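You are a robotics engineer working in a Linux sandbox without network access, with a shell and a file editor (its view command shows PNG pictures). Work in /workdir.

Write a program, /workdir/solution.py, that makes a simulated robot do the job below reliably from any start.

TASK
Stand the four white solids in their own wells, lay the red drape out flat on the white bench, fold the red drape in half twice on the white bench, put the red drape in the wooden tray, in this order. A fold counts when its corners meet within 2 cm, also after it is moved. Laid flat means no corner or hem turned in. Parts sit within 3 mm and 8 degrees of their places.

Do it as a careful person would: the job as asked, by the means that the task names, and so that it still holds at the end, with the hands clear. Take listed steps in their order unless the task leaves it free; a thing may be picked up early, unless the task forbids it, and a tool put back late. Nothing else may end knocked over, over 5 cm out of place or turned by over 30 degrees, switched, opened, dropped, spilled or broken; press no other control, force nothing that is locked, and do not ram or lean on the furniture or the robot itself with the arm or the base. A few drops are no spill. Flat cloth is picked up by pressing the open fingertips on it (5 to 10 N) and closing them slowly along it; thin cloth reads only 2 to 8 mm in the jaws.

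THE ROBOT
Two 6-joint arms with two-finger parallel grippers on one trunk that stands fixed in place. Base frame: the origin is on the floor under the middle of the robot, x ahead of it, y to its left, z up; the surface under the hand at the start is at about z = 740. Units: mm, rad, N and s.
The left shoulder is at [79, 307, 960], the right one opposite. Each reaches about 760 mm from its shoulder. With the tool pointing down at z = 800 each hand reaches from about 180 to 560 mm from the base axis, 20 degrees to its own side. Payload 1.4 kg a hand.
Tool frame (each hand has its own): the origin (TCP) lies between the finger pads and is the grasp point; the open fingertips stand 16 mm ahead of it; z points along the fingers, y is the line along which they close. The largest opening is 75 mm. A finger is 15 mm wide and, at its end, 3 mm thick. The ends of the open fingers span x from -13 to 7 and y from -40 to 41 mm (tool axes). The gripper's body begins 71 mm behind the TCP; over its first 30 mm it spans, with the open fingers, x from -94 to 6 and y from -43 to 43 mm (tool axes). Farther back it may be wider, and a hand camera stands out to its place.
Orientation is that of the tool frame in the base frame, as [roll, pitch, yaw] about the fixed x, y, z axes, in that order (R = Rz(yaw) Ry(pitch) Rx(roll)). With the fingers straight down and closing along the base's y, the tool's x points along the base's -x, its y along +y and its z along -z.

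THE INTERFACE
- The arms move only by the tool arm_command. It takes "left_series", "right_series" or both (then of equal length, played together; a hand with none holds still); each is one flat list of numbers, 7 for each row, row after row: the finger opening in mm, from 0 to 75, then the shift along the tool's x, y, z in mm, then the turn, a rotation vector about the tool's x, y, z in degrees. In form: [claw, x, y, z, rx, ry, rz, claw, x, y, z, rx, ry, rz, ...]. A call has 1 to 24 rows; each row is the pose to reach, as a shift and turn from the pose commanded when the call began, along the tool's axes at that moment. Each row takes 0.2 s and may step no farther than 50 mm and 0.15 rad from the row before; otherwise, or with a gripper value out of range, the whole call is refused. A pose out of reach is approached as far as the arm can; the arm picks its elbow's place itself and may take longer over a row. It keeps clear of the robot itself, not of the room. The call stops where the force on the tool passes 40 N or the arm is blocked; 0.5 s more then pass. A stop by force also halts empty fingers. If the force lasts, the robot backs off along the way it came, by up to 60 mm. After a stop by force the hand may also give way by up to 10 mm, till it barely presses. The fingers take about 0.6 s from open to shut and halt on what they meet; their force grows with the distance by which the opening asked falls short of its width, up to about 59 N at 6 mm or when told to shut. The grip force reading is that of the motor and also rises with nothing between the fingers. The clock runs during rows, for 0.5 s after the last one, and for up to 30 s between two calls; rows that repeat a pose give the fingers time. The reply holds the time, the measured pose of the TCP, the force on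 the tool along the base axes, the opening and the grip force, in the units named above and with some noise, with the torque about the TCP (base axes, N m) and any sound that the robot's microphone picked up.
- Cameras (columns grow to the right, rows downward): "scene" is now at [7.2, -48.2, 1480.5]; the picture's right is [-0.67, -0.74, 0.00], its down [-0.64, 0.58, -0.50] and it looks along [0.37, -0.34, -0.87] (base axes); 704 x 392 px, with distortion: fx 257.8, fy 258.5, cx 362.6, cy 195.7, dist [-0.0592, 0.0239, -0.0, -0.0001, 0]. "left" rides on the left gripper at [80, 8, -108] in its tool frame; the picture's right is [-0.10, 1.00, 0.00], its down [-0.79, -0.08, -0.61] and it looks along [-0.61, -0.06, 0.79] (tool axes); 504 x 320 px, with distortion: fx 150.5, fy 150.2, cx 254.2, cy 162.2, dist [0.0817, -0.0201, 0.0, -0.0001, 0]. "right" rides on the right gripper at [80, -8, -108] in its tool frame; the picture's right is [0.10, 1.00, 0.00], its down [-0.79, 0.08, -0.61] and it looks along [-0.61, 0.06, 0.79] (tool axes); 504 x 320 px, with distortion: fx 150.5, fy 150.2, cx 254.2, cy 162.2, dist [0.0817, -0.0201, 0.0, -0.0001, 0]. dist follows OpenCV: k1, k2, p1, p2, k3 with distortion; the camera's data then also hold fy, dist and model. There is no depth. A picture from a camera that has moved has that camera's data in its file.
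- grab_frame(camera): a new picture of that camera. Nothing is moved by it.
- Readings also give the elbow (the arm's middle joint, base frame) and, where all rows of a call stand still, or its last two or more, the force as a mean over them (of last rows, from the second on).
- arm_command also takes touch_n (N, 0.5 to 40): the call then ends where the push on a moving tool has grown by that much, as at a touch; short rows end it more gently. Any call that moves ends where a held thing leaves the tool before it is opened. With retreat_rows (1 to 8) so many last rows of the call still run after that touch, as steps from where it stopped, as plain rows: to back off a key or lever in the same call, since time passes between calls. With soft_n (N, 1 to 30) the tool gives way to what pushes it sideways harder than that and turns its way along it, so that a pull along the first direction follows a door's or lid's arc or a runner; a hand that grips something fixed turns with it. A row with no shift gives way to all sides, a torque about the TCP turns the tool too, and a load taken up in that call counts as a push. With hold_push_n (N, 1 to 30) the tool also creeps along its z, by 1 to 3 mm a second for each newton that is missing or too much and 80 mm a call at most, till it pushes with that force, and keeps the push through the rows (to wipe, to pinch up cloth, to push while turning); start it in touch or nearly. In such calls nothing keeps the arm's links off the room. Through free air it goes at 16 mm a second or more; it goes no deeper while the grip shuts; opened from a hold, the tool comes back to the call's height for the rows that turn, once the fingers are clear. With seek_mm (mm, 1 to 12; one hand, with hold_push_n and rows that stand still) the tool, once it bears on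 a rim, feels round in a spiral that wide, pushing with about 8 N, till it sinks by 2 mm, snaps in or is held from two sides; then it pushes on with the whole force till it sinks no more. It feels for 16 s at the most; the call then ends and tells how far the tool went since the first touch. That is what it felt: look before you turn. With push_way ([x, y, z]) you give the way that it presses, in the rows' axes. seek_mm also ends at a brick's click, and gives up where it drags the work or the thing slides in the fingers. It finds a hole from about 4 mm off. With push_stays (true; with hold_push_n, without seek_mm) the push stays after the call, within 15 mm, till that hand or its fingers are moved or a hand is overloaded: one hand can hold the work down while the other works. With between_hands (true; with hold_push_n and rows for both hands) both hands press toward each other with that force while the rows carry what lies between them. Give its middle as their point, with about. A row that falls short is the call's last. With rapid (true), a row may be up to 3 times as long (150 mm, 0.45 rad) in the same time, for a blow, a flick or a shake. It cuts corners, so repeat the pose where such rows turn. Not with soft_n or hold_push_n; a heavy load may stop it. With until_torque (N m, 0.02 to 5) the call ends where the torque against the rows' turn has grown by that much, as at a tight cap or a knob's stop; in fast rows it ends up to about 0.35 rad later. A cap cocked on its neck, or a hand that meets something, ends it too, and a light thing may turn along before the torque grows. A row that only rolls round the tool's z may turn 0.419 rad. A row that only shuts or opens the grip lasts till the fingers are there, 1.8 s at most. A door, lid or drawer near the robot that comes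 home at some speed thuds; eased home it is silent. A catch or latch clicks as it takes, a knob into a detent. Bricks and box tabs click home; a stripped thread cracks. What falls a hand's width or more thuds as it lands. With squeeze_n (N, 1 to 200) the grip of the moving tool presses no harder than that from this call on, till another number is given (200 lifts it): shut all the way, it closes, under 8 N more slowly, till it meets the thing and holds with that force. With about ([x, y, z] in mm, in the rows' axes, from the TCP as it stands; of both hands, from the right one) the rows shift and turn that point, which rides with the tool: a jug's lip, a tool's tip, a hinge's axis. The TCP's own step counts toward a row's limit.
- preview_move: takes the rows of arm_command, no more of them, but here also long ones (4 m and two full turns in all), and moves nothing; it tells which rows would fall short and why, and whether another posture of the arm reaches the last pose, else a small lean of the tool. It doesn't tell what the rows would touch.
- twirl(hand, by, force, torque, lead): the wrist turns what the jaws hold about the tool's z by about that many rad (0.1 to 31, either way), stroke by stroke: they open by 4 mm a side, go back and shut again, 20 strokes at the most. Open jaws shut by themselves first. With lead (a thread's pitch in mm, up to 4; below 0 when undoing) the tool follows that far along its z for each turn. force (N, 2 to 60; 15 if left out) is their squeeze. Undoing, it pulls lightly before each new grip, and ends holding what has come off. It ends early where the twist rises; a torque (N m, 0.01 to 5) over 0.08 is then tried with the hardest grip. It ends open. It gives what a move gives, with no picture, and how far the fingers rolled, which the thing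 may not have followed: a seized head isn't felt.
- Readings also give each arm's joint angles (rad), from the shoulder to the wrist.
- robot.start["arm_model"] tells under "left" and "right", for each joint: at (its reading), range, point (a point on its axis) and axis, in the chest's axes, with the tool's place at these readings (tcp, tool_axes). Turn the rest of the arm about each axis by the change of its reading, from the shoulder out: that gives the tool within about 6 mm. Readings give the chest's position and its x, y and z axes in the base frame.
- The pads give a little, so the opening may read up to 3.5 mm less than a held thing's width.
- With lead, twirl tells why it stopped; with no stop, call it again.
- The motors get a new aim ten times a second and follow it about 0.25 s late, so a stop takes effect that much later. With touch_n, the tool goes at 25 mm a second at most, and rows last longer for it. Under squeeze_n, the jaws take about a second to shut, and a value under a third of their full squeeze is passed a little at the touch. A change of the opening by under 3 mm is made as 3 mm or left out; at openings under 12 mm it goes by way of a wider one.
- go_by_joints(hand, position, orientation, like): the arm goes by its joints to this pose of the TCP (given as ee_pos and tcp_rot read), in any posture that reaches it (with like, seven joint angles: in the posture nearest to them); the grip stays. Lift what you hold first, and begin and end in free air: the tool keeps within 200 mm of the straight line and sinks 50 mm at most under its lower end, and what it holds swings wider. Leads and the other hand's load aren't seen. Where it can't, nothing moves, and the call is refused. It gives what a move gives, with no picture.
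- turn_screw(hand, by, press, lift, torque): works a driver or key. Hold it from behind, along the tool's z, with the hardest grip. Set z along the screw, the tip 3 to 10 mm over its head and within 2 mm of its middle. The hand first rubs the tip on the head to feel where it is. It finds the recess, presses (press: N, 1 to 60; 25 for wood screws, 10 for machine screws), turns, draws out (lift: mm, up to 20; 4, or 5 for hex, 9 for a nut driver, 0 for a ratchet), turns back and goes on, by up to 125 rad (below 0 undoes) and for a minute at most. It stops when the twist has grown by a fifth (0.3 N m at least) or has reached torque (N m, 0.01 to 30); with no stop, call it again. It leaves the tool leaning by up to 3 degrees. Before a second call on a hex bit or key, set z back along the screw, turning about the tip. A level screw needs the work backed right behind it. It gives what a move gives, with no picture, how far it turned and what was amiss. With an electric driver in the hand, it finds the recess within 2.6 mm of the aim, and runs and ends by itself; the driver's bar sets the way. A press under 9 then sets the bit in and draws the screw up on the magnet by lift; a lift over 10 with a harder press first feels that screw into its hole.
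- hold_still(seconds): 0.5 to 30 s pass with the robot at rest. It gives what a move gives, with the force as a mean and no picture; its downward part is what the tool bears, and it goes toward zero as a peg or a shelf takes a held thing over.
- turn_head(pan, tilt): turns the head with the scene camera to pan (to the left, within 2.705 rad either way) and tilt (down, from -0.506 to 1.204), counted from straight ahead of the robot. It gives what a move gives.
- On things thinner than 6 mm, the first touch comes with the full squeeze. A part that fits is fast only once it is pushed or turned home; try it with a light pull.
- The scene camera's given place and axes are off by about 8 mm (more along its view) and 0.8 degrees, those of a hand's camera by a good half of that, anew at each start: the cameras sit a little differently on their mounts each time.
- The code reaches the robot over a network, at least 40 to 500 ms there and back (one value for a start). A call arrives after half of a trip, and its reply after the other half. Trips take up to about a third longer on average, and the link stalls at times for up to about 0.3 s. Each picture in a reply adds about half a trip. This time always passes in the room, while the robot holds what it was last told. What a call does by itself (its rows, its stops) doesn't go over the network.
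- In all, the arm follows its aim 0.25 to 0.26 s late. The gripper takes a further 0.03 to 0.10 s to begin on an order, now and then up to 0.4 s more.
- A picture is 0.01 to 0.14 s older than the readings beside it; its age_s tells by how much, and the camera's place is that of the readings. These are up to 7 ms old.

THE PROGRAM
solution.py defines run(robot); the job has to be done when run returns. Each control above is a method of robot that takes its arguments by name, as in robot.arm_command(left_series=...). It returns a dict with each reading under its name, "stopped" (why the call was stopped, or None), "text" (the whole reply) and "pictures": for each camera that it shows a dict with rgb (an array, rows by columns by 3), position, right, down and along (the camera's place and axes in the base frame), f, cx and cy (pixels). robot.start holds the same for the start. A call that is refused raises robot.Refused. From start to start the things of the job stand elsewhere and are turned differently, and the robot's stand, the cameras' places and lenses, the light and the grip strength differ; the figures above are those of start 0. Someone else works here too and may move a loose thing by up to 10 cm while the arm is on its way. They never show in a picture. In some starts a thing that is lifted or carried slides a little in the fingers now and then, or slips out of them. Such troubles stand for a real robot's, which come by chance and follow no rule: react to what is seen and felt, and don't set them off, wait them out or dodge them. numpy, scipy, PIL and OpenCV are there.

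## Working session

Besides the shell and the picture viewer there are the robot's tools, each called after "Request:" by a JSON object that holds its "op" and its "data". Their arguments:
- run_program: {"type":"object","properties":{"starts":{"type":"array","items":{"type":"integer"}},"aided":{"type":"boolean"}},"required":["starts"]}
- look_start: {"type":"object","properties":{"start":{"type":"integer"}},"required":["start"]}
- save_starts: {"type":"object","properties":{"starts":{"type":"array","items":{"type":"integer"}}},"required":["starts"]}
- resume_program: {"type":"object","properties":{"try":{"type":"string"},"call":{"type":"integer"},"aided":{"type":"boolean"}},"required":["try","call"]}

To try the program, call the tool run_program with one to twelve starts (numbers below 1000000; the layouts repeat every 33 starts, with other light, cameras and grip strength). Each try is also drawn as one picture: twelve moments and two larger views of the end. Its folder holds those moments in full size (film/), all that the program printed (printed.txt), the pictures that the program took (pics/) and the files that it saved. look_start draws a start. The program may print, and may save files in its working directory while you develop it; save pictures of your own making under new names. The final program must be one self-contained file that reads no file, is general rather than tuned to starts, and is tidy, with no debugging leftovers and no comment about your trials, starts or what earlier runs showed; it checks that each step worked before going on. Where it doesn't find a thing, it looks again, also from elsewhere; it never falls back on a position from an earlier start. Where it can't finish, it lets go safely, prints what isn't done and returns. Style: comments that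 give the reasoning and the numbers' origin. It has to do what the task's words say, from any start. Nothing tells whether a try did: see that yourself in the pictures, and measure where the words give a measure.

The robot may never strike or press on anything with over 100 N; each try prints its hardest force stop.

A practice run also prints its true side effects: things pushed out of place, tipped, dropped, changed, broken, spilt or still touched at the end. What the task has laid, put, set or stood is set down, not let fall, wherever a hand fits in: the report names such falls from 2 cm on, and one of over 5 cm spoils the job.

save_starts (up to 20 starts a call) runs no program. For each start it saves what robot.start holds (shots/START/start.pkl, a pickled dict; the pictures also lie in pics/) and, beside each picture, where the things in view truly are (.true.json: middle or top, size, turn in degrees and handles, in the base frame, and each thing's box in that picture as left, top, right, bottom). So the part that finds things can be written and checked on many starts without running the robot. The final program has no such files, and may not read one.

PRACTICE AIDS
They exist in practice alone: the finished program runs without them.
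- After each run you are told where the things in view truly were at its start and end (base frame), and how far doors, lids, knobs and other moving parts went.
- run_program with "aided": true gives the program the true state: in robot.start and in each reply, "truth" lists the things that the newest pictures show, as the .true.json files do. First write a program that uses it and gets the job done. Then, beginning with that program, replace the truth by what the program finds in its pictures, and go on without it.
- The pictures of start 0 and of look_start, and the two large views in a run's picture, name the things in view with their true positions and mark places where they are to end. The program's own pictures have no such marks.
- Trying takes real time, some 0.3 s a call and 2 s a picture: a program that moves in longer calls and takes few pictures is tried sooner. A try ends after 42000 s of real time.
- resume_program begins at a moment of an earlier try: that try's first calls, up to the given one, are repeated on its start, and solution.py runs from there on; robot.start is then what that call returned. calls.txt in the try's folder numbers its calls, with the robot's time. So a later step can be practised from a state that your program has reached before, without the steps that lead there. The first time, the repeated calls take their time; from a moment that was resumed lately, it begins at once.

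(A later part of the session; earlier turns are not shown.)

View /workdir/v/a.png

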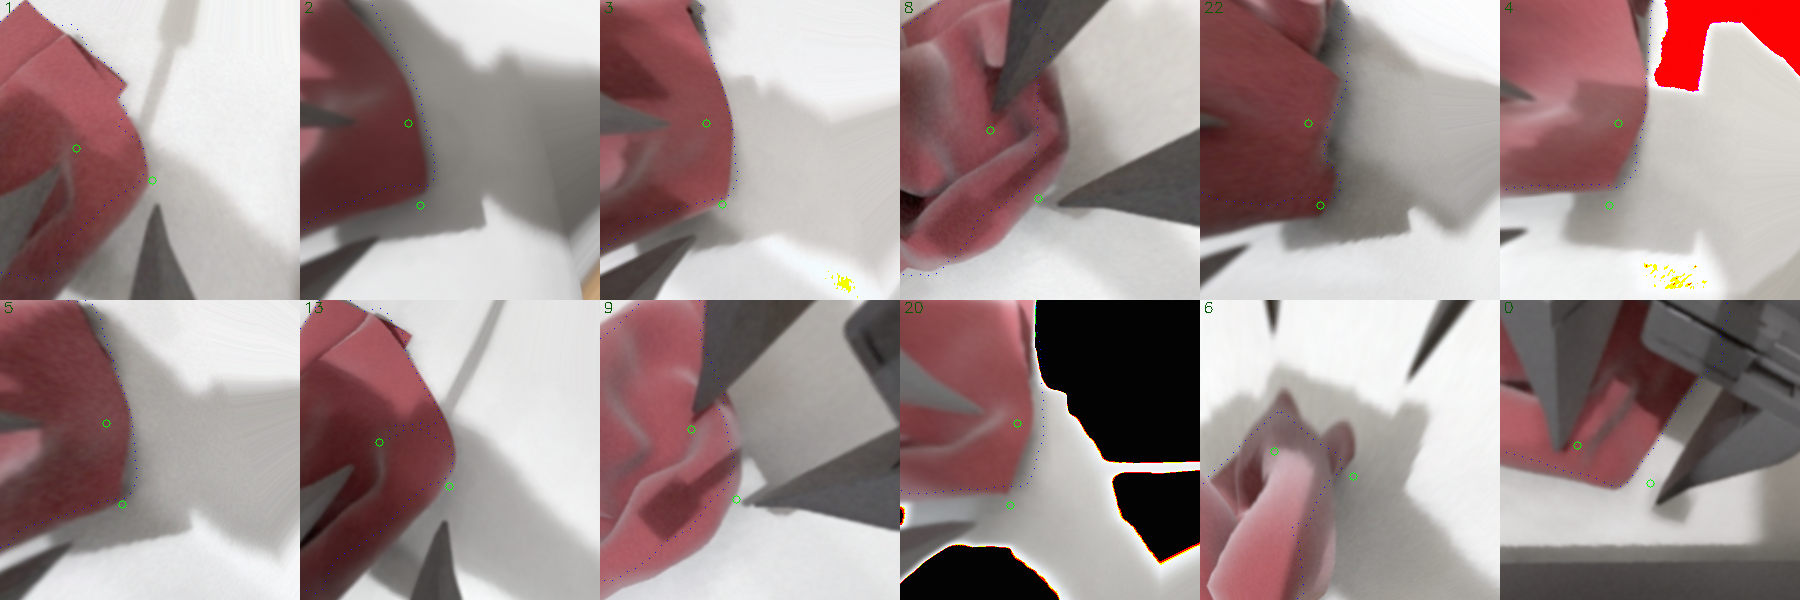

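```bash
cd /workdir && wc -l src/*
```

```text
    79 src/00_head.py
   124 src/10_kin.py
   312 src/20_motion.py
   150 src/30_view.py
   189 src/35_body.py
   117 src/40_calib.py
   164 src/45_find_solids.py
   289 src/50_cell.py
   314 src/60_solids.py
    91 src/65_room.py
   164 src/70_see_drape.py
   488 src/75_hands.py
   199 src/80_spread.py
   137 src/85_fold.py
   114 src/88_stow.py
    83 src/90_job.py
   100 src/x_dev.py
     8 src/x_drape.py
     7 src/x_full.py
    19 src/x_job.py
     6 src/x_run.py
  3154 total
```

```bash
cd /workdir && cat src/75_hands.py
```

```text
# -------------------------------------------------------- handling the drape

FINGERTIP = np.array([0.0, 0.0, TIP])
TIP_HALF = 7.0  # half the length of a fingertip's end
PRESS = 7.0  # N
IRONING = 10.0  # N; with less, the joints' friction lets one finger lift off as they open
SLIDING = 0.3  # the friction of cloth on the bench
LEVEL = -0.003
RUN = 20.0
GLIDES = [(8, 0), (13, 22), (14, 46), (13, 68)]
EMPTY = 0.6  # shut fingers read 0 mm, with one layer between them 1.4 mm or more


class Pinch:
    """Where the two fingertips come down: the inner one on the cloth, where it stays, and the
    outer one on the bench beside it, from where it shoves the edge against the other."""

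    span = 58.0
    tipped = 0.033  # rad; the outer finger stands 2 mm lower, so that no edge gets under it
    drift = 0.5     # the share of the span by which the hand moves as it shuts
    rise = 0.0      # the height of the point midway between the fingertips

    def __init__(self, inner, way, merit=0.0, span=None):
        self.inner, self.way, self.merit, self.span = at_height(inner, BENCH_Z), way, merit, span or self.span
        self.p, self.outer = self.inner - self.span / 2 * way, self.inner - self.span * way
        self.yaw = heading(way) + np.pi / 2


class Pleat(Pinch):
    """A pinch with both fingertips on the cloth.

    The cloth keeps the crease of a pinch, so that an edge stays turned in after it.
    A pleat, though, can be drawn flat again by the fingers that made it.
    """

    span, tipped = 56.0, 0.0
    drift = 0.35   # a hand that is ahead of its fingers rocks onto the inner one
    margin = 16.0  # from the hems to the outer fingertip, which may land 8 mm off
    depth = span + margin


class Parting(Pleat):
    """Fingertips that have opened on the cloth; the inner one pins it, and the outer one draws it taut."""

    span, tipped, drift = 68.0, -0.01, 0.5


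class MiddlePleat(Pleat):
    """A pleat that both fingers gather alike, so that its ridge forms midway."""

    span, drift = 50.0, 0.0


class Scoop(Pinch):
    """Slanted fingers, of which the outer one slides under an edge that stands up, 2 mm over the bench."""

    span, tipped = 40.0, 0.55
    rise = 2 + span / 2 * np.sin(tipped)


class TrayParting(Parting):
    """The same on the folded drape in the tray."""

    tipped, rise = 0.0, 7.0


class Dab(Pinch):
    """Shut fingertips that only press on the cloth."""

    span, tipped = 0.0, 0.0


class Spread(Dab):
    """Open fingertips that only press on the cloth."""

    span = 74.0


def hem_pleats(left, right):
    """Pleats at both ends of a hem, as seen from outside the cloth."""
    along = unit(right - left)
    inward = np.cross(UP, along)
    return [Pleat(end + Pleat.margin * way + Pleat.depth * inward, inward) for end, way in ((left, along), (right, -along))]


def middle_pleats(left, right, margins=(Pleat.margin, Pleat.margin), kind=MiddlePleat):
    """Pleats at both ends of a line along which the drape is to be lifted."""
    along = unit(right - left)
    away = np.cross(UP, along)
    return [kind(end + margin * way + kind.span / 2 * away, away)
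            for end, way, margin in zip((left, right), (along, -along), margins)]


SKEWS = np.radians(np.arange(-45, 46, 15))
BITE = 30.0


def tip_pinches(point, hems, across):
    """Ways to pinch a tip of the cloth; it hangs best from fingers that close across the lifted edge."""
    middle = unit(hems[0] + hems[1])
    # From here on the cloth is wide enough for a fingertip that is a few millimetres off.
    base = point + min(14 / norm(np.cross(middle, hems[0])), 30) * middle
    return [Pinch(base + BITE * way, way, 0.2 * way @ across) for way in (rz(skew) @ middle for skew in SKEWS)]


def corner_pleats(point, hems, across):
    """Ways to pleat a true corner, so far from its tip that the cloth's weight opens the crease again."""
    lifted, side = sorted(hems, key=lambda hem: hem @ across)
    outer = point + Pleat.margin * (lifted + side)
    return [Pleat(outer + Pleat.span * way, way, way @ side - 0.6)
            for way in (unit(side + share * lifted) for share in (0.0, 0.25, 0.55, 1.0))]


def corner_partings(corner, inward, blunt):
    """Ways to stroke out a corner of which so much is turned in; its tip lies twice as far in."""
    return [Parting(corner + 15 * abs(skew) * inward + max(66, 2 * blunt + 22) * rz(skew) @ inward, rz(skew) @ inward,
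                    -0.3 * abs(skew)) for skew in SKEWS]


class Grip:
    """A way for an arm to stand on a pinch."""

    def __init__(self, arm, pinch, yaw, lean):
        self.arm, self.pinch, self.yaw, self.lean = arm, pinch, yaw, lean
        self.R = turn_matrix(pinch.tipped * np.cross(pinch.way, UP)) @ tool_turn(yaw, lean)
        self.facing = np.sign(self.R[:, 1] @ pinch.way)  # which of the fingers is the inner one
        self.merit = pinch.merit - 0.3 * lean ** 2
        self.q = arm.joints(*self.pose())

    def pose(self, height=0.0, shut=False):
        """The tool's pose with the lowest corners of its fingertips so high over the bench."""
        lowest = FINGERTIP - [TIP_HALF * np.clip(8 * self.R[2, 0], -1, 1), 0, 0]
        middle = self.pinch.p + shut * self.pinch.drift * self.pinch.span * self.pinch.way - self.R @ FINGERTIP
        return at_height(middle, BENCH_Z + self.pinch.rise + height - self.R[2] @ lowest), self.R


def resampled(points, count):
    """So many points at even steps along a broken line, its first point left out."""
    return spread_over(points, count, np.cumsum(np.append(0, norm(np.diff(points, axis=0)) + 1e-6)))


def give_way(wishes, tilts, obstacles=()):
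    """Tilt hands about their fingertips ({arm: (place, turn)}) no more than reach, obstacles and each other demand.

    The search begins at tilts, a rotation vector for each hand. Gives the new
    tilts, the joint angles by hand, and by how much the worst margin falls short.
    """
    def poses(x):
        turns = [turn_matrix(tilt) @ R for tilt, (_, R) in zip(x.reshape(-1, 3), wishes.values())]
        return {arm: (tip - R @ FINGERTIP, R) for R, (arm, (tip, _)) in zip(turns, wishes.items())}

    def joints(x):
        return {arm.hand: arm.joints(*pose) for arm, pose in poses(x).items()}

    def lacks(x):
        margins = [arm.leeways(*pose) - 0.1 for arm, pose in poses(x).items()]
        for p, R in poses(x).values():
            balls = OPEN_HAND[BEHIND_FINGERS]
            margins += [[(thing.gap(p + balls[:, :3] @ R.T) - balls[:, 3] - 12).min() / 100] for thing in obstacles]
        if len(wishes) == 2:
            margins.append([(arms_gap(**joints(x)) - ARMS_APART) / 150])
        return np.maximum(-np.concatenate(margins), 0)

    def residuals(x):
        # A twist about the vertical wrinkles the cloth more than a tilt does.
        return np.concatenate([x * np.tile([1, 1, 1.5], len(wishes)), 0.7 * (x - tilts), 15 * lacks(x)])

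    if tilts.any() or lacks(tilts).any():
        tilts = least_squares(lambda x: residuals(x - 1), tilts + 1, diff_step=2e-3, ftol=1e-2, xtol=1e-3,
                              x_scale=0.1, max_nfev=25).x.round(3) - 1
    return tilts, joints(tilts), lacks(tilts).max()


def tilted(toward, degrees):
    """The turn that takes the top of an upright hand that way."""
    return turn_matrix(np.radians(degrees) * np.cross(UP, toward))


def openings(grips):
    return {grip.arm: grip.pinch.span for grip in grips}


def fingertips(pose):
    return pose[0] + pose[1] @ FINGERTIP


class Hands:
    """Pinching, carrying and releasing cloth."""

    def __init__(self, cell):
        self.cell = cell
        self.held = {}     # the grip of each arm that holds cloth
        self.bearing = {}  # the turn that is wished for its hand
        self.tilt = {}     # and how that has given way

    def obstacles(self, tray):
        """What the hands must keep clear of; of the tray, only its walls."""
        walls = [TRAY_WALL.at(tray.place(136 * level(side)), tray.R @ rz(side)) for side in np.arange(4) * np.pi / 2]
        return walls + [thing for thing in self.cell.obstacles(but=SHEET) if thing is not self.cell.tray]

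    def grips(self, arm, pinches, tray=None):
        """The grips of an arm on any of the pinches that are within its reach, the best first."""
        grips, obstacles, balls = [], self.obstacles(tray or self.cell.tray), hand_balls(pinches[0].span)
        balls = balls[balls[:, 2] < 0]  # the fingertips are meant to touch the bench
        pinches = [pinch for pinch in pinches if min(
            thing.gap(np.linspace(pinch.outer, pinch.inner, 4) + 6 * UP).min() for thing in obstacles) > 15]
        for pinch, flip in itertools.product(pinches, (0, np.pi)):
            azimuth = heading(pinch.p - arm.shoulder)
            for lean in LEANS:
                grip = Grip(arm, pinch, azimuth + wrap(pinch.yaw + flip - azimuth), lean)
                ease = self.cell.ease(arm, *grip.pose(), balls, obstacles)
                grip.merit += min(ease, 0.45) - 0.03 * abs(grip.yaw - azimuth)
                grips += [grip] * bool(ease > 0.05)
        return sorted(grips, key=lambda grip: -grip.merit)

    def pair(self, for_left, for_right, suits=bool, tray=None):
        """The best grips of both hands, on their choices of pinches, that keep the arms apart, or None."""
        lefts = list(filter(suits, self.grips(self.cell.left, for_left, tray)))
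        pairs = itertools.product(lefts, lefts and filter(suits, self.grips(self.cell.right, for_right, tray)))
        for pair in sorted(pairs, key=lambda pair: -pair[0].merit - pair[1].merit)[:8000]:
            if (arms_gap(pair[0].q, pair[1].q) > ARMS_APART
                    and arms_gap(*(grip.arm.joints(*grip.pose(LIFT)) for grip in pair)) > ARMS_APART):
                return pair
        return None

    def hem_pair(self, ends, goals):
        """Grips on the ends of a hem with which it can be set down again at goals, or None."""
        landings = {(arm, grip.facing) for arm, pleat in zip(self.cell.arms, hem_pleats(*goals))
                    for grip in self.grips(arm, [Parting(pleat.inner, pleat.way)])}
        return self.pair(*zip(hem_pleats(*ends)), lambda grip: (grip.arm, grip.facing) in landings)

    def hover(self, grips):
        self.cell.travel_all({grip.arm: grip.pose(LIFT) for grip in grips}, claw=openings(grips), rest=0)
        self.cell.play({grip.arm: grip.arm.line(*grip.pose(40), 20) for grip in grips})

    def approach(self, grips, outline):
        """Bring the hands over their pinches, and see that the drape still lies as in outline."""
        cell = self.cell
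        self.hover(grips)
        views = [cell.look(grip.arm) for grip in grips]
        shares = [outline.agreement(view, grip.pinch.p) for grip, view in zip(grips, views)]
        for grip, view in zip(grips, views): print("   offset", outline.offset(view, grip.pinch.p)[:2]); show(view, [], "over", [outline.points[::3], [grip.pinch.inner, grip.pinch.outer]], 1)  # dev
        for grip, share in zip(grips, shares): print("   agreement %.2f" % share, grip.arm.hand, grip.pinch.inner[:2], np.degrees([grip.yaw, grip.lean]).round(), "%.2f" % grip.merit, type(grip.pinch).__name__)  # dev
        if min(shares) < 0.75:
            # Glare can hide the cloth's colour from a hand's camera, so the head has the last word.
            view = cell.glance()
            if min(outline.agreement(view, grip.pinch.p) for grip in grips) < 0.88:
                raise Moved("the drape no longer lies where it was seen")
            self.hover(grips)

    def press(self, grips, force):
        """Set the fingertips down and press them on."""
        cell, arms = self.cell, [grip.arm for grip in grips]
        cell.play({grip.arm: grip.arm.line(*grip.pose(30), 20, rows=3) for grip in grips}, claw=openings(grips))
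        cell.settle(arms, tries=2)
        # A push that begins in the air would swing the soft hand aside.
        cell.play({grip.arm: grip.arm.line(*grip.pose(-1), 5) for grip in grips}, rest=1)
        if any(arm.pose[0][2] > arm.goal[0][2] + 18 for arm in arms):
            raise Moved("a finger has landed on something")
        print("   touch", *[arm.pose[0] - arm.goal[0] for arm in arms])  # dev
        cell.play({grip.arm: grip.arm.line(*grip.pose(), rows=3) for grip in grips}, push=-force * UP)
        for grip in grips:
            self.bearing[grip.arm], self.tilt[grip.arm] = grip.R, np.zeros(3)

    def press_exactly(self, grips, force):
        """Press, and step again till the fingertips stand right along the line on which they close."""
        self.press(grips, force)
        aims = {grip: grip.pose()[0] for grip in grips}
        for _ in range(4):
            misses = {grip: (grip.pinch.p - fingertips(grip.arm.pose)) @ grip.pinch.way for grip in grips}
            print("   misses", np.array(list(misses.values())))  # dev
            off = [grip for grip in grips if abs(misses[grip]) > 3.5]
            if not off:
                return
            for grip in off:
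                aims[grip] += 0.6 * misses[grip] * grip.pinch.way
            self.cell.play({grip.arm: grip.arm.line(grip.arm.goal[0] + 14 * UP, rows=2) for grip in off}, rest=0)
            self.cell.play({grip.arm: grip.arm.line(aims[grip] + 8 * UP, rows=2) for grip in off}, rest=0)
            self.cell.play({grip.arm: grip.arm.line(aims[grip], rows=4) for grip in off}, push=-force * UP)

    def pinch(self, grips, rows=10):
        """Press the open fingertips down, close them slowly and lift them a little."""
        cell, arms = self.cell, [grip.arm for grip in grips]
        self.press(grips, PRESS)
        for arm in arms: print("   pressed", arm.hand, arm.pose[0] - arm.goal[0], arm.force)  # dev
        self.held.update({grip.arm: grip for grip in grips})
        cell.play({grip.arm: grip.arm.line(*grip.pose(shut=True), rows=rows) for grip in grips},
                  push=-PRESS * UP, claw=0.0)
        for arm in arms: print("   shut", arm.hand, arm.pose[0] - arm.goal[0], arm.force)  # dev
        cell.play({grip.arm: grip.arm.line(*grip.pose(15, shut=True), 7) for grip in grips})
        print("   widths", [arm.width for arm in arms], "call", SPY[0].calls)  # dev

    def scoop(self, grips, far):
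        """Set the fingers down, advance them so far and shut them."""
        cell, arms = self.cell, [grip.arm for grip in grips]
        cell.play({grip.arm: grip.arm.line(*grip.pose(25), 20, rows=2) for grip in grips}, claw=openings(grips))
        cell.settle(arms, tries=2)
        cell.play({grip.arm: grip.arm.line(*grip.pose(), 6) for grip in grips}, rest=0)
        cell.play({grip.arm: grip.arm.line(grip.arm.goal[0] + far * grip.pinch.way, step=6) for grip in grips})
        print("   scoop", *[g.arm.pose[0] - g.arm.goal[0] for g in grips]); trace(cell, "under", look=cell.right)  # dev
        cell.stay(arms, 6, claw=0.0)
        for grip in grips:
            self.held[grip.arm], self.bearing[grip.arm], self.tilt[grip.arm] = grip, grip.R, np.zeros(3)
        if any(arm.width < EMPTY for arm in arms):
            raise Moved("the fingers got no cloth")

    def take(self, grips, outline):
        self.approach(grips, outline)
        self.pinch(grips)
        if any(grip.arm.width < EMPTY for grip in grips):
            raise Moved("the fingers got no cloth")

    def carry(self, ways, turn=np.eye(3), step=25.0, **options):
        """Take the fingertips along broken lines ({arm: points}) while the hands turn by a matrix, or by one each.

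        Cloth doesn't mind a twist, so the hands give way as far as the arms need it.
        """
        lines = [[fingertips(arm.goal), *points] for arm, points in ways.items()]
        vectors = {arm: turn_vector(turn[arm] if isinstance(turn, dict) else turn) for arm in ways}
        count = int(max(*150 * norm(list(vectors.values())),
                        *(norm(np.diff(line, axis=0)).sum() for line in lines)) / step) + 1
        tilts, rows = np.concatenate([self.tilt[arm] for arm in ways]), []
        worst = 0  # dev
        for t, *places in zip(np.arange(1, count + 1) / count, *(resampled(line, count) for line in lines)):
            near = [thing for thing in self.cell.obstacles(but=SHEET) if thing.gap(np.array(places)).min() < 180]
            tilts, joints, lack = give_way({arm: (p, turn_matrix(t * vectors[arm]) @ self.bearing[arm])
                                            for arm, p in zip(ways, places)}, tilts, near)
            worst = max(worst, lack)  # dev
            if lack > 0.2:
                print("   lack %.2f" % lack, places, np.degrees(tilts).round())  # dev
                raise Failed("the hands cannot carry the drape that way")
            rows.append(joints)
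        if worst > 0.02 or abs(tilts).max() > 0.5: print("   lack %.2f" % worst, np.degrees(tilts).round())  # dev
        for arm, tilt in zip(ways, tilts.reshape(-1, 3)):
            self.tilt[arm], self.bearing[arm] = tilt, turn_matrix(vectors[arm]) @ self.bearing[arm]
        self.cell.play({arm: [row[arm.hand] for row in rows] for arm in ways}, **options)
        if any(arm.claw == 0 and arm.width < EMPTY for arm in self.held):
            raise Failed("the drape has slipped from the fingers")

    def can_hold(self, ways):
        """Whether the hands, borne as they are, get to the ends of these ways."""
        tilts = np.concatenate([self.tilt[arm] for arm in ways])
        tilts, _, lack = give_way({arm: (way[-1], self.bearing[arm]) for arm, way in ways.items()}, tilts)
        return lack < 0.03 and norm(tilts.reshape(-1, 3)).max() < 1.4

    def slide_plan(self, start, end, turn):
        """The best grips at both ends of a slide, during which the hand turns."""
        plans = []
        for arm, way in itertools.product(self.cell.arms, np.arange(4) * np.pi / 4):
            ends = [self.grips(arm, [Spread(p + Spread.span / 2 * level(yaw), level(yaw))])
                    for p, yaw in ((start, way), (end, way + turn))]
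            plans += [(a.merit + b.merit, a, b) for a, b in itertools.product(*ends) if abs(b.yaw - a.yaw - turn) < 1]
        if not plans:
            raise Failed("no hand can slide the folded drape there")
        return max(plans, key=first)[1:]

    def slide(self, outline, start, end, turn):
        """Press two spread fingertips on the folded drape and take it along the bench."""
        start, end = self.slide_plan(start, end, turn)
        self.approach([start], outline)
        self.press([start], 4)
        count = int(max(norm(end.pinch.p - start.pinch.p) / 12, abs(end.yaw - start.yaw) / 0.08)) + 2
        knots = spread_over([(grip.yaw, grip.lean, *grip.pinch.p) for grip in (start, end)], count)
        rows = [Grip(start.arm, Dab(p, level(yaw + np.pi / 2)), yaw, lean).q for yaw, lean, *p in knots]
        self.cell.play({start.arm: rows}, push=-3 * UP)
        print("   slid", start.arm.pose[0] - start.arm.goal[0], start.arm.force, np.degrees(turn_vector(start.arm.pose[1] @ start.arm.goal[1].T)))  # dev
        self.cell.move(start.arm, start.arm.goal[0] + LIFT * UP, step=12, rest=0)

    def raise_both(self, height, rest=2):
        self.carry({arm: [fingertips(arm.goal) + height * UP] for arm in self.cell.arms}, step=16, rest=rest)

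    def glide(self, grips, by, opening, force, rows=3):
        """Draw pressed fingertips so far outward, with the cloth under them, while the opening changes.

        Friction rocks a soft hand onto its leading finger. So long as it slides, that load is steady,
        and the hand can be levelled by its reading.
        """
        paths = {}
        for grip in grips:
            arm, way = grip.arm, grip.pinch.way
            tipped = grip.facing * arm.pose[1][2, 1] - LEVEL if arm.push @ way < -0.1 else 0.0
            R = turn_matrix(-tipped * np.cross(way, UP)) @ arm.goal[1]
            start = arm.goal[0] + (arm.goal[1] - R) @ FINGERTIP
            paths[arm] = arm.line(start - by * way, R, rows=rows, start=(start, R))
        self.cell.play(paths, opening, {grip.arm: -force * (UP + SLIDING * grip.pinch.way) for grip in grips})
        print("   glide %d" % opening, *["| lag %.1f z %.1f tilt %.1f told %.1f F %.1f %.1f w %.0f" % ((fingertips(g.arm.pose) - fingertips(g.arm.goal)) @ g.pinch.way, fingertips(g.arm.pose)[2] - 740, *(np.degrees(g.facing * R[2, 1]) for _, R in (g.arm.pose, g.arm.goal)), g.arm.force @ g.pinch.way, g.arm.force[2], g.arm.width) for g in grips]); FRAME and trace(self.cell, "glide", None, False)  # dev

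    def iron(self, ends, span, force, outline):
        """Press the fingertips down so far apart, and open them to the grips ends."""
        cell = self.cell
        grips = [Grip(end.arm, type(end.pinch)(end.pinch.inner, end.pinch.way, span=span), end.yaw, end.lean) for end in ends]
        self.approach(grips, outline)
        self.press(grips, force)
        cell.play({end.arm: end.arm.line(end.pose()[0], rows=10) for end in ends}, push=-force * UP, claw=Parting.span)
        print("   ironed", *[(g.arm.pose[0] - g.arm.goal[0], g.arm.force, "tilt %.1f" % np.degrees(g.facing * g.arm.pose[1][2, 1])) for g in ends])  # dev
        cell.play({end.arm: end.arm.line(end.pose(LIFT)[0], step=15) for end in ends}, rest=0)

    def abreast(self, frame, span, *stations):
        """Ways for both hands, span apart, through stations (x, z) of a frame."""
        return {arm: [frame.place(np.array([x, side * span / 2, z])) for x, z in stations]
                for arm, side in zip(self.cell.arms, (1, -1))}

    def set_down(self, ends, span):
        """Lay the ends of a pleated hem at these places.

        The fingers land pointing ahead, which splays the hem out, and go on low, so that no slack gets
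        under them. Then they are pressed down and opened, which draws the pleats out.
        """
        cell, along = self.cell, unit(ends[0] - ends[1])
        # The soft arms lag by 7 mm each while they keep the hem taut.
        ends = np.mean(ends, 0) + np.outer((1, -1), (span / 2 + 7 + Pleat.margin) * along)
        grips = self.pair(*([Parting(pleat.inner, pleat.way)] for pleat in hem_pleats(*ends)),
                          lambda grip: grip.facing == self.held[grip.arm].facing)
        if not grips:
            raise Failed("the hem cannot be set down there")
        back = grips[0].pinch.way

        def ways(*stations):
            return {grip.arm: [grip.pinch.inner + by * back + z * UP for by, z in stations] for grip in grips}

        def rows(height, by, **options):
            return {grip.arm: grip.arm.line(grip.pose(height, shut=True)[0] + by * back, grip.R, **options) for grip in grips}

        self.carry(ways((RUN + 52, 48)), tilted(back, 30), step=20, rest=0)
        self.carry(ways((RUN + 30, 24), (RUN + 30, 9)), step=10, rest=0)
        cell.play(rows(7, RUN, step=10), rest=1)
        cell.play(rows(0, RUN - 6, rows=3), push=-IRONING * (UP + SLIDING * back))
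        trace(cell, "set", SHEET.at(ends.mean(0), rz(heading(back))), False)  # dev
        for by, opening in GLIDES:
            self.glide(grips, by, opening, IRONING)
        cell.play({grip.arm: grip.arm.line(grip.arm.goal[0] + side * 12 * along, step=4)
                   for grip, side in zip(grips, (1, -1))}, push=-4 * UP)
        cell.play({grip.arm: grip.arm.line(grip.arm.goal[0] + LIFT * UP, step=15) for grip in grips}, rest=0)
        self.held = {}

    def release(self, toward, opening=50.0, comb=()):
        """Open toward one side only, so that the finger that bears on the cloth doesn't drag it, and rise.

        The pinched hem stands up between the fingers and would topple back. To comb it flat,
        the fingertips first pass points that are given from where they are, with heights over the bench.
        """
        opened, ways, middle = {}, {}, np.mean([arm.goal[0] for arm in self.held], 0)
        for arm in self.held:
            p, R = arm.goal
            out = opening / 2 * R[:, 1] * np.sign(R[:, 1] @ (toward + 0.5 * unit(p - middle)))
            opened[arm] = [fingertips(arm.goal) + out + 2 * max(0.0, -out[2]) * UP]
            foot = at_height(opened[arm][0], BENCH_Z + abs(out[2]) + TIP_HALF * abs(R[2, 0]))
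            ways[arm] = opened[arm] + [foot + point for point in comb]
        self.carry(opened, step=6, claw=opening)
        self.carry({arm: way + [way[-1] + LIFT * UP] for arm, way in ways.items()}, step=10 if len(comb) else 20)
        self.held = {}

    def give_up(self, site):
        """After a mishap: lower what is still held onto the site, and get the hands clear."""
        cell = self.cell
        self.held = {arm: grip for arm, grip in self.held.items() if arm.claw == 0 and arm.width > EMPTY}
        idle = [arm for arm in cell.arms if arm not in self.held]
        try:
            if idle:
                cell.let_go(idle, Pinch.span)
                cell.park(idle)
            if self.held:
                tips = {arm: fingertips(arm.goal) for arm in self.held}
                middle = np.mean(list(tips.values()), 0)
                # Cloth that hangs is drawn out over the site; cloth that lies is left there.
                way = [at_height(middle, BENCH_Z + 20)]
                if middle[2] > CLEAR_Z:
                    way = site.place(np.array([[-60, 0, middle[2] - BENCH_Z], [130, 0, 20]]))
                self.carry({arm: tip - middle + np.array(way) for arm, tip in tips.items()}, step=20)
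                self.release(site.R[:, 0])
        except Failed as trouble:
            print(f"Letting go where the hands are: {trouble}.")
            for arm in cell.arms:
                arm.claw = Pinch.span
            cell.back_off(cell.arms)
            self.held = {}

    def stretch(self, most):
        """Draw the hands apart till the cloth between them is taut; gives their distance."""
        left, right = arms = self.cell.arms
        while True:
            ends = [fingertips(arm.goal) for arm in arms]
            asked, span = norm(ends[0] - ends[1]), norm(fingertips(left.pose) - fingertips(right.pose))
            if asked - span > 14 or asked > most:
                print("   stretch %.0f %.0f" % (asked, span))  # dev
                return span
            out = 12 * unit(ends[0] - ends[1])
            self.carry({left: [ends[0] + out], right: [ends[1] - out]})
```

```bash
cd /workdir && cat src/80_spread.py
```

```text
# ------------------------------------------------------- spreading the drape

ROUNDS = 45  # of laying and stroking together
BLUNT = 10.0  # blur alone rounds a corner off by up to so much
CORNER = 0.3
HANG = DRAPE - 28          # how much of the drape hangs from a pinched edge
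PLEATED_HANG = DRAPE - 56  # and from a pleated hem


def near_hem(sheet):
    """The left and the right end of the side of a prism that faces the robot."""
    return sheet.place(sheet.corners[1:3])


def is_whole(quad):
    """The cloth is springy, so whatever is turned in takes 20 mm or more from the outline."""
    return quad.outline.area > 0.945 * DRAPE ** 2 and quad.lengths.min() > DRAPE - 22 and quad.blunt.max() < BLUNT


def is_flat(quad):
    return is_whole(quad) and quad.waves.max() < 14 and abs(quad.out[0] @ quad.out[1] + quad.out[2] @ quad.out[3]) < 0.15


def is_hem(quad, side):
    return abs(quad.lengths[side] - DRAPE) < 45 and quad.waves[side] < 25


class Spreading:
    """The second step: from a heap to a flat square.

    Two tips of the outline are lifted, pulled apart and drawn over the bench, till a whole
    hem trails out. Then the drape is lifted by that hem and laid again.
    """

    def __init__(self, hands):
        self.cell, self.hands, self.site = hands.cell, hands, None
        self.by_hem = 0      # how often on end it has been laid by a hem
        self.last_held = []  # where the hands let go
        self.missed = []     # where they have got no hold since then
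        self.stroked = []    # and the corners over which they have stroked

    def run(self):
        cell, hands = self.cell, self.hands
        for _ in range(ROUNDS):
            view, site = cell.glance(), self.site
            self.site = clear_site(cell, site)
            quad = Quad(Outline(view if self.site is site else cell.glance()), self.site.yaw)
            drape("spread"); keep(cell, site=(self.site.p, self.site.R), by_hem=self.by_hem); show(quad.outline.view, [], "spread", [quad.outline.points])  # dev
            try:
                if self.smooth(quad):
                    continue
                if is_flat(quad):
                    return
                grips, turn, by_hem = self.choose(quad)
                self.missed += [grip.pinch.inner for grip in grips]
                self.take(grips, quad.outline)
                self.stroked, self.by_hem = [], by_hem * (self.by_hem + 1)
                self.lay(turn, by_hem) if len(grips) == 2 else self.trail(*grips)
                self.missed = []
            except Failed as trouble:
                print(f"Taking the drape anew: {trouble}.")
                hands.give_up(self.site)
        raise Failed("the drape would not lie flat")

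    def smooth(self, quad):
        """Stroke out the corners of the near or the far hem that are turned in; tells whether that was done."""
        hands, spread = self.hands, quad.outline.area > 0.85 * DRAPE ** 2
        for side, corners in ((1, (1, 2)), (3, (0, 3)))[:1 + spread]:
            choices = {arm: corner_partings(quad.corners[k], -unit(quad.out[k] + quad.out[k - 1]), quad.blunt[k])
                       for arm, k in zip(self.cell.arms, corners)
                       # Once it is spread, even a slight curl is pressed out, as it would count in the folds.
                       if self.stroked.count(k) < 2 and (BLUNT if k in self.stroked or not spread else 4) < quad.blunt[k] < 45}
            if choices and is_hem(quad, side):
                self.stroked += [k for arm, k in zip(self.cell.arms, corners) if arm in choices]
                grips = len(choices) == 2 and hands.pair(*choices.values()) or [
                    grip for arm, pinches in choices.items() for grip in hands.grips(arm, pinches)][:1]
                if grips:
                    hands.iron(grips, 16, IRONING, quad.outline)
                    return True
        return False

    def landing(self):
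        """Where the ends of a pleated hem are laid; it has to be drawn a little to come taut."""
        return near_hem(self.site) - 10 * self.site.R[:, 0]

    def promise(self, tip):
        """A factor that makes a tip the less worth trying, the more often it has been tried in vain."""
        return 0.3 ** sum(norm(tip.p - p) < 60 for p in self.missed)

    def pairs(self, outline):
        """Pairs of tips, anticlockwise, by how likely they are to be the ends of one hem."""
        pairs = []
        for a, b in itertools.permutations(outline.tips(), 2):
            span, way = norm(b.p - a.p), unit(b.p - a.p)
            edge = outline.run(a.index, (b.index - a.index) % len(outline.points) * OUTLINE_STEP)
            bulge = np.cross(edge - a.p, way)[:, 2]
            straight = 1 / (1 + (bulge.max() / 20) ** 2 + (bulge.min() / 40) ** 2)
            merit = (a.cornerness + 0.2) * (b.cornerness + 0.2) * straight * min(span / DRAPE, 2 - span / DRAPE) ** 2
            # The same grips would only give the same shape again.
            if self.last_held and cdist([a.p, b.p], self.last_held).min(1).max() < 70:
                merit *= 0.1 + 0.5 * a.cornerness * b.cornerness
            merit *= self.promise(a) * self.promise(b)
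            if span > 170 and len(edge) < 0.55 * len(outline.points):
                pairs.append((merit * self.cell.chance.uniform(0.7, 1), a, b))
        return sorted(pairs, key=first, reverse=True)

    def turn(self, left, right):
        """The turn that lines two places up with the site."""
        return wrap(self.site.yaw + np.pi / 2 - heading(left - right))

    def tip_grips(self, left, right, across):
        return self.hands.pair(*((corner_pleats if CORNER < tip.cornerness else tip_pinches)(tip.p, tip.hems, across)
                                 for tip in (left, right)))

    def choose(self, quad):
        """The grips for the next lay, the turn that lines them up with the site, and whether they hold a hem."""
        for grips, turn, by_hem in self.choices(quad):
            if grips and abs(turn) < 1.9:
                return grips, turn, by_hem
        raise Failed("no part of the drape is within reach")

    def choices(self, quad):
        hands, outline, pairs = self.hands, quad.outline, self.pairs(quad.outline)[:12]
        if outline.area < 0.38 * DRAPE ** 2 and len(self.missed) < 4 and not self.last_held:
            # A gathered square keeps its hems round the outside, so the heap's front is about one hem.
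            back, leftward = self.cell.bench.R.T[:2]
            a, b = outline.end(leftward - back), outline.end(-leftward - 0.2 * back)
            a.cornerness, b.cornerness = 1.0, 0.0
            yield self.tip_grips(a, b, back), self.turn(a.p, b.p), False
        if self.by_hem < 2:
            for _, a, b in pairs:
                if abs(norm(b.p - a.p) - DRAPE) < 25 and min(a.cornerness, b.cornerness) * self.promise(a) > 0.02:
                    yield hands.hem_pair((a.p, b.p), self.landing()), self.turn(a.p, b.p), True
        best = 0.0, None, 0.0
        for merit, a, b in pairs:
            across = np.cross(UP, unit(b.p - a.p))
            for left, right in ((a, b), (b, a)):
                turn = self.turn(left.p, right.p)
                grips = merit > best[0] and abs(turn) < 1.9 and self.tip_grips(left, right, across)
                if grips:
                    # Fingers that close along the lifted edge curl the hems beside it.
                    share = np.prod([0.3 + 0.7 * (grip.pinch.way @ across) ** 4 for grip in grips])
                    print("  pair %.3f %.2f" % (merit, share), [(t.p[:2].round().tolist(), round(float(t.cornerness), 2), is_corner(t.p)) for t in (left, right)])  # dev
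                    best = max(best, (merit * share * (1 - 0.15 * turn ** 2), grips, turn), key=first)
        yield *best[1:], False
        for tip in sorted(outline.tips(), reverse=True,
                          key=lambda tip: self.promise(tip) * (tip.cornerness + self.cell.chance.uniform(0, 0.5))):
            yield hands.grips(self.cell.nearest_arm(tip.p), tip_pinches(tip.p, tip.hems, np.zeros(3)))[:1], 0.0, False

    def take(self, grips, outline):
        """Pinch; a hand that gets nothing tries again farther in, as a raised tip looks farther out than it is."""
        hands = self.hands
        hands.approach(grips, outline)
        hands.pinch(grips)
        for grip in grips:
            if grip.arm.width < EMPTY:
                deeper = type(grip.pinch)(grip.pinch.inner + 15 * grip.pinch.way, grip.pinch.way)
                hands.pinch([Grip(grip.arm, deeper, grip.yaw, grip.lean)])
                if grip.arm.width < EMPTY:
                    raise Moved("the fingers got no cloth")

    def lay(self, turn, pleated):
        """Lift the drape clear, pull it taut and draw it over the bench.

        A pleated hem is drawn toward the robot, so that it lands with the same face up. Anything
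        else is drawn away, so that the free corners come to lie near, where they are easy to pleat.
        """
        cell, hands, site = self.cell, self.hands, self.site
        hang, span = PLEATED_HANG if pleated else HANG, norm(fingertips(cell.left.pose) - fingertips(cell.right.pose))
        hands.raise_both(120, rest=0)
        hands.carry(hands.abreast(site, span, (40 if pleated else -40, hang + 45)), rz(turn), step=35)
        span = hands.stretch(560)
        hands.carry(hands.abreast(site, span, (self.run_up(span) if pleated else -190, hang + 22)), rest=4)
        if pleated:
            keep(cell, site=(site.p, site.R), span=span, held=[((g.pinch.inner, g.pinch.way), g.yaw, g.lean, hands.bearing[a], hands.tilt[a]) for a, g in hands.held.items()]); cell.look(); trace(cell, "hang", site, False)  # dev
            hands.set_down(self.landing(), span)
        else:
            hands.carry(hands.abreast(site, min(span, DRAPE), (-130, hang - 20), (115, 45), (130, 25)), step=28)
            hands.release(site.R[:, 0])
        self.last_held = [at_height(fingertips(arm.goal), BENCH_Z) for arm in cell.arms]

    def run_up(self, span):
        """How far out on the site a hem can be held up; the longer the way back, the tauter the drape lands."""
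        cell, site = self.cell, self.site
        for x in range(310, 210, -20):
            sheet = site.at(site.place((x - HALF) * level(0)))
            corners = sheet.place(sheet.corners)
            if (min(cell.edge_gap(corners).min(), cell.wall_gap(corners, 0) - 30, room_round(sheet, [cell.holder])) > 0
                    and self.hands.can_hold(self.hands.abreast(site, span, (x, PLEATED_HANG + 22)))):
                print("   run up", x)  # dev
                return x
        return 210

    def trail(self, grip):
        """With one hand, string the drape out across the site, where both hands get at it."""
        side, self.last_held = -SIDE[grip.arm.hand], []
        way = self.site.place(np.array([[0, -60 * side, HANG], [0, 170 * side, 20]]))
        self.hands.carry({grip.arm: [fingertips(grip.arm.goal) + 200 * UP, *way]}, step=20)
        self.hands.release(side * self.site.R[:, 1])
```

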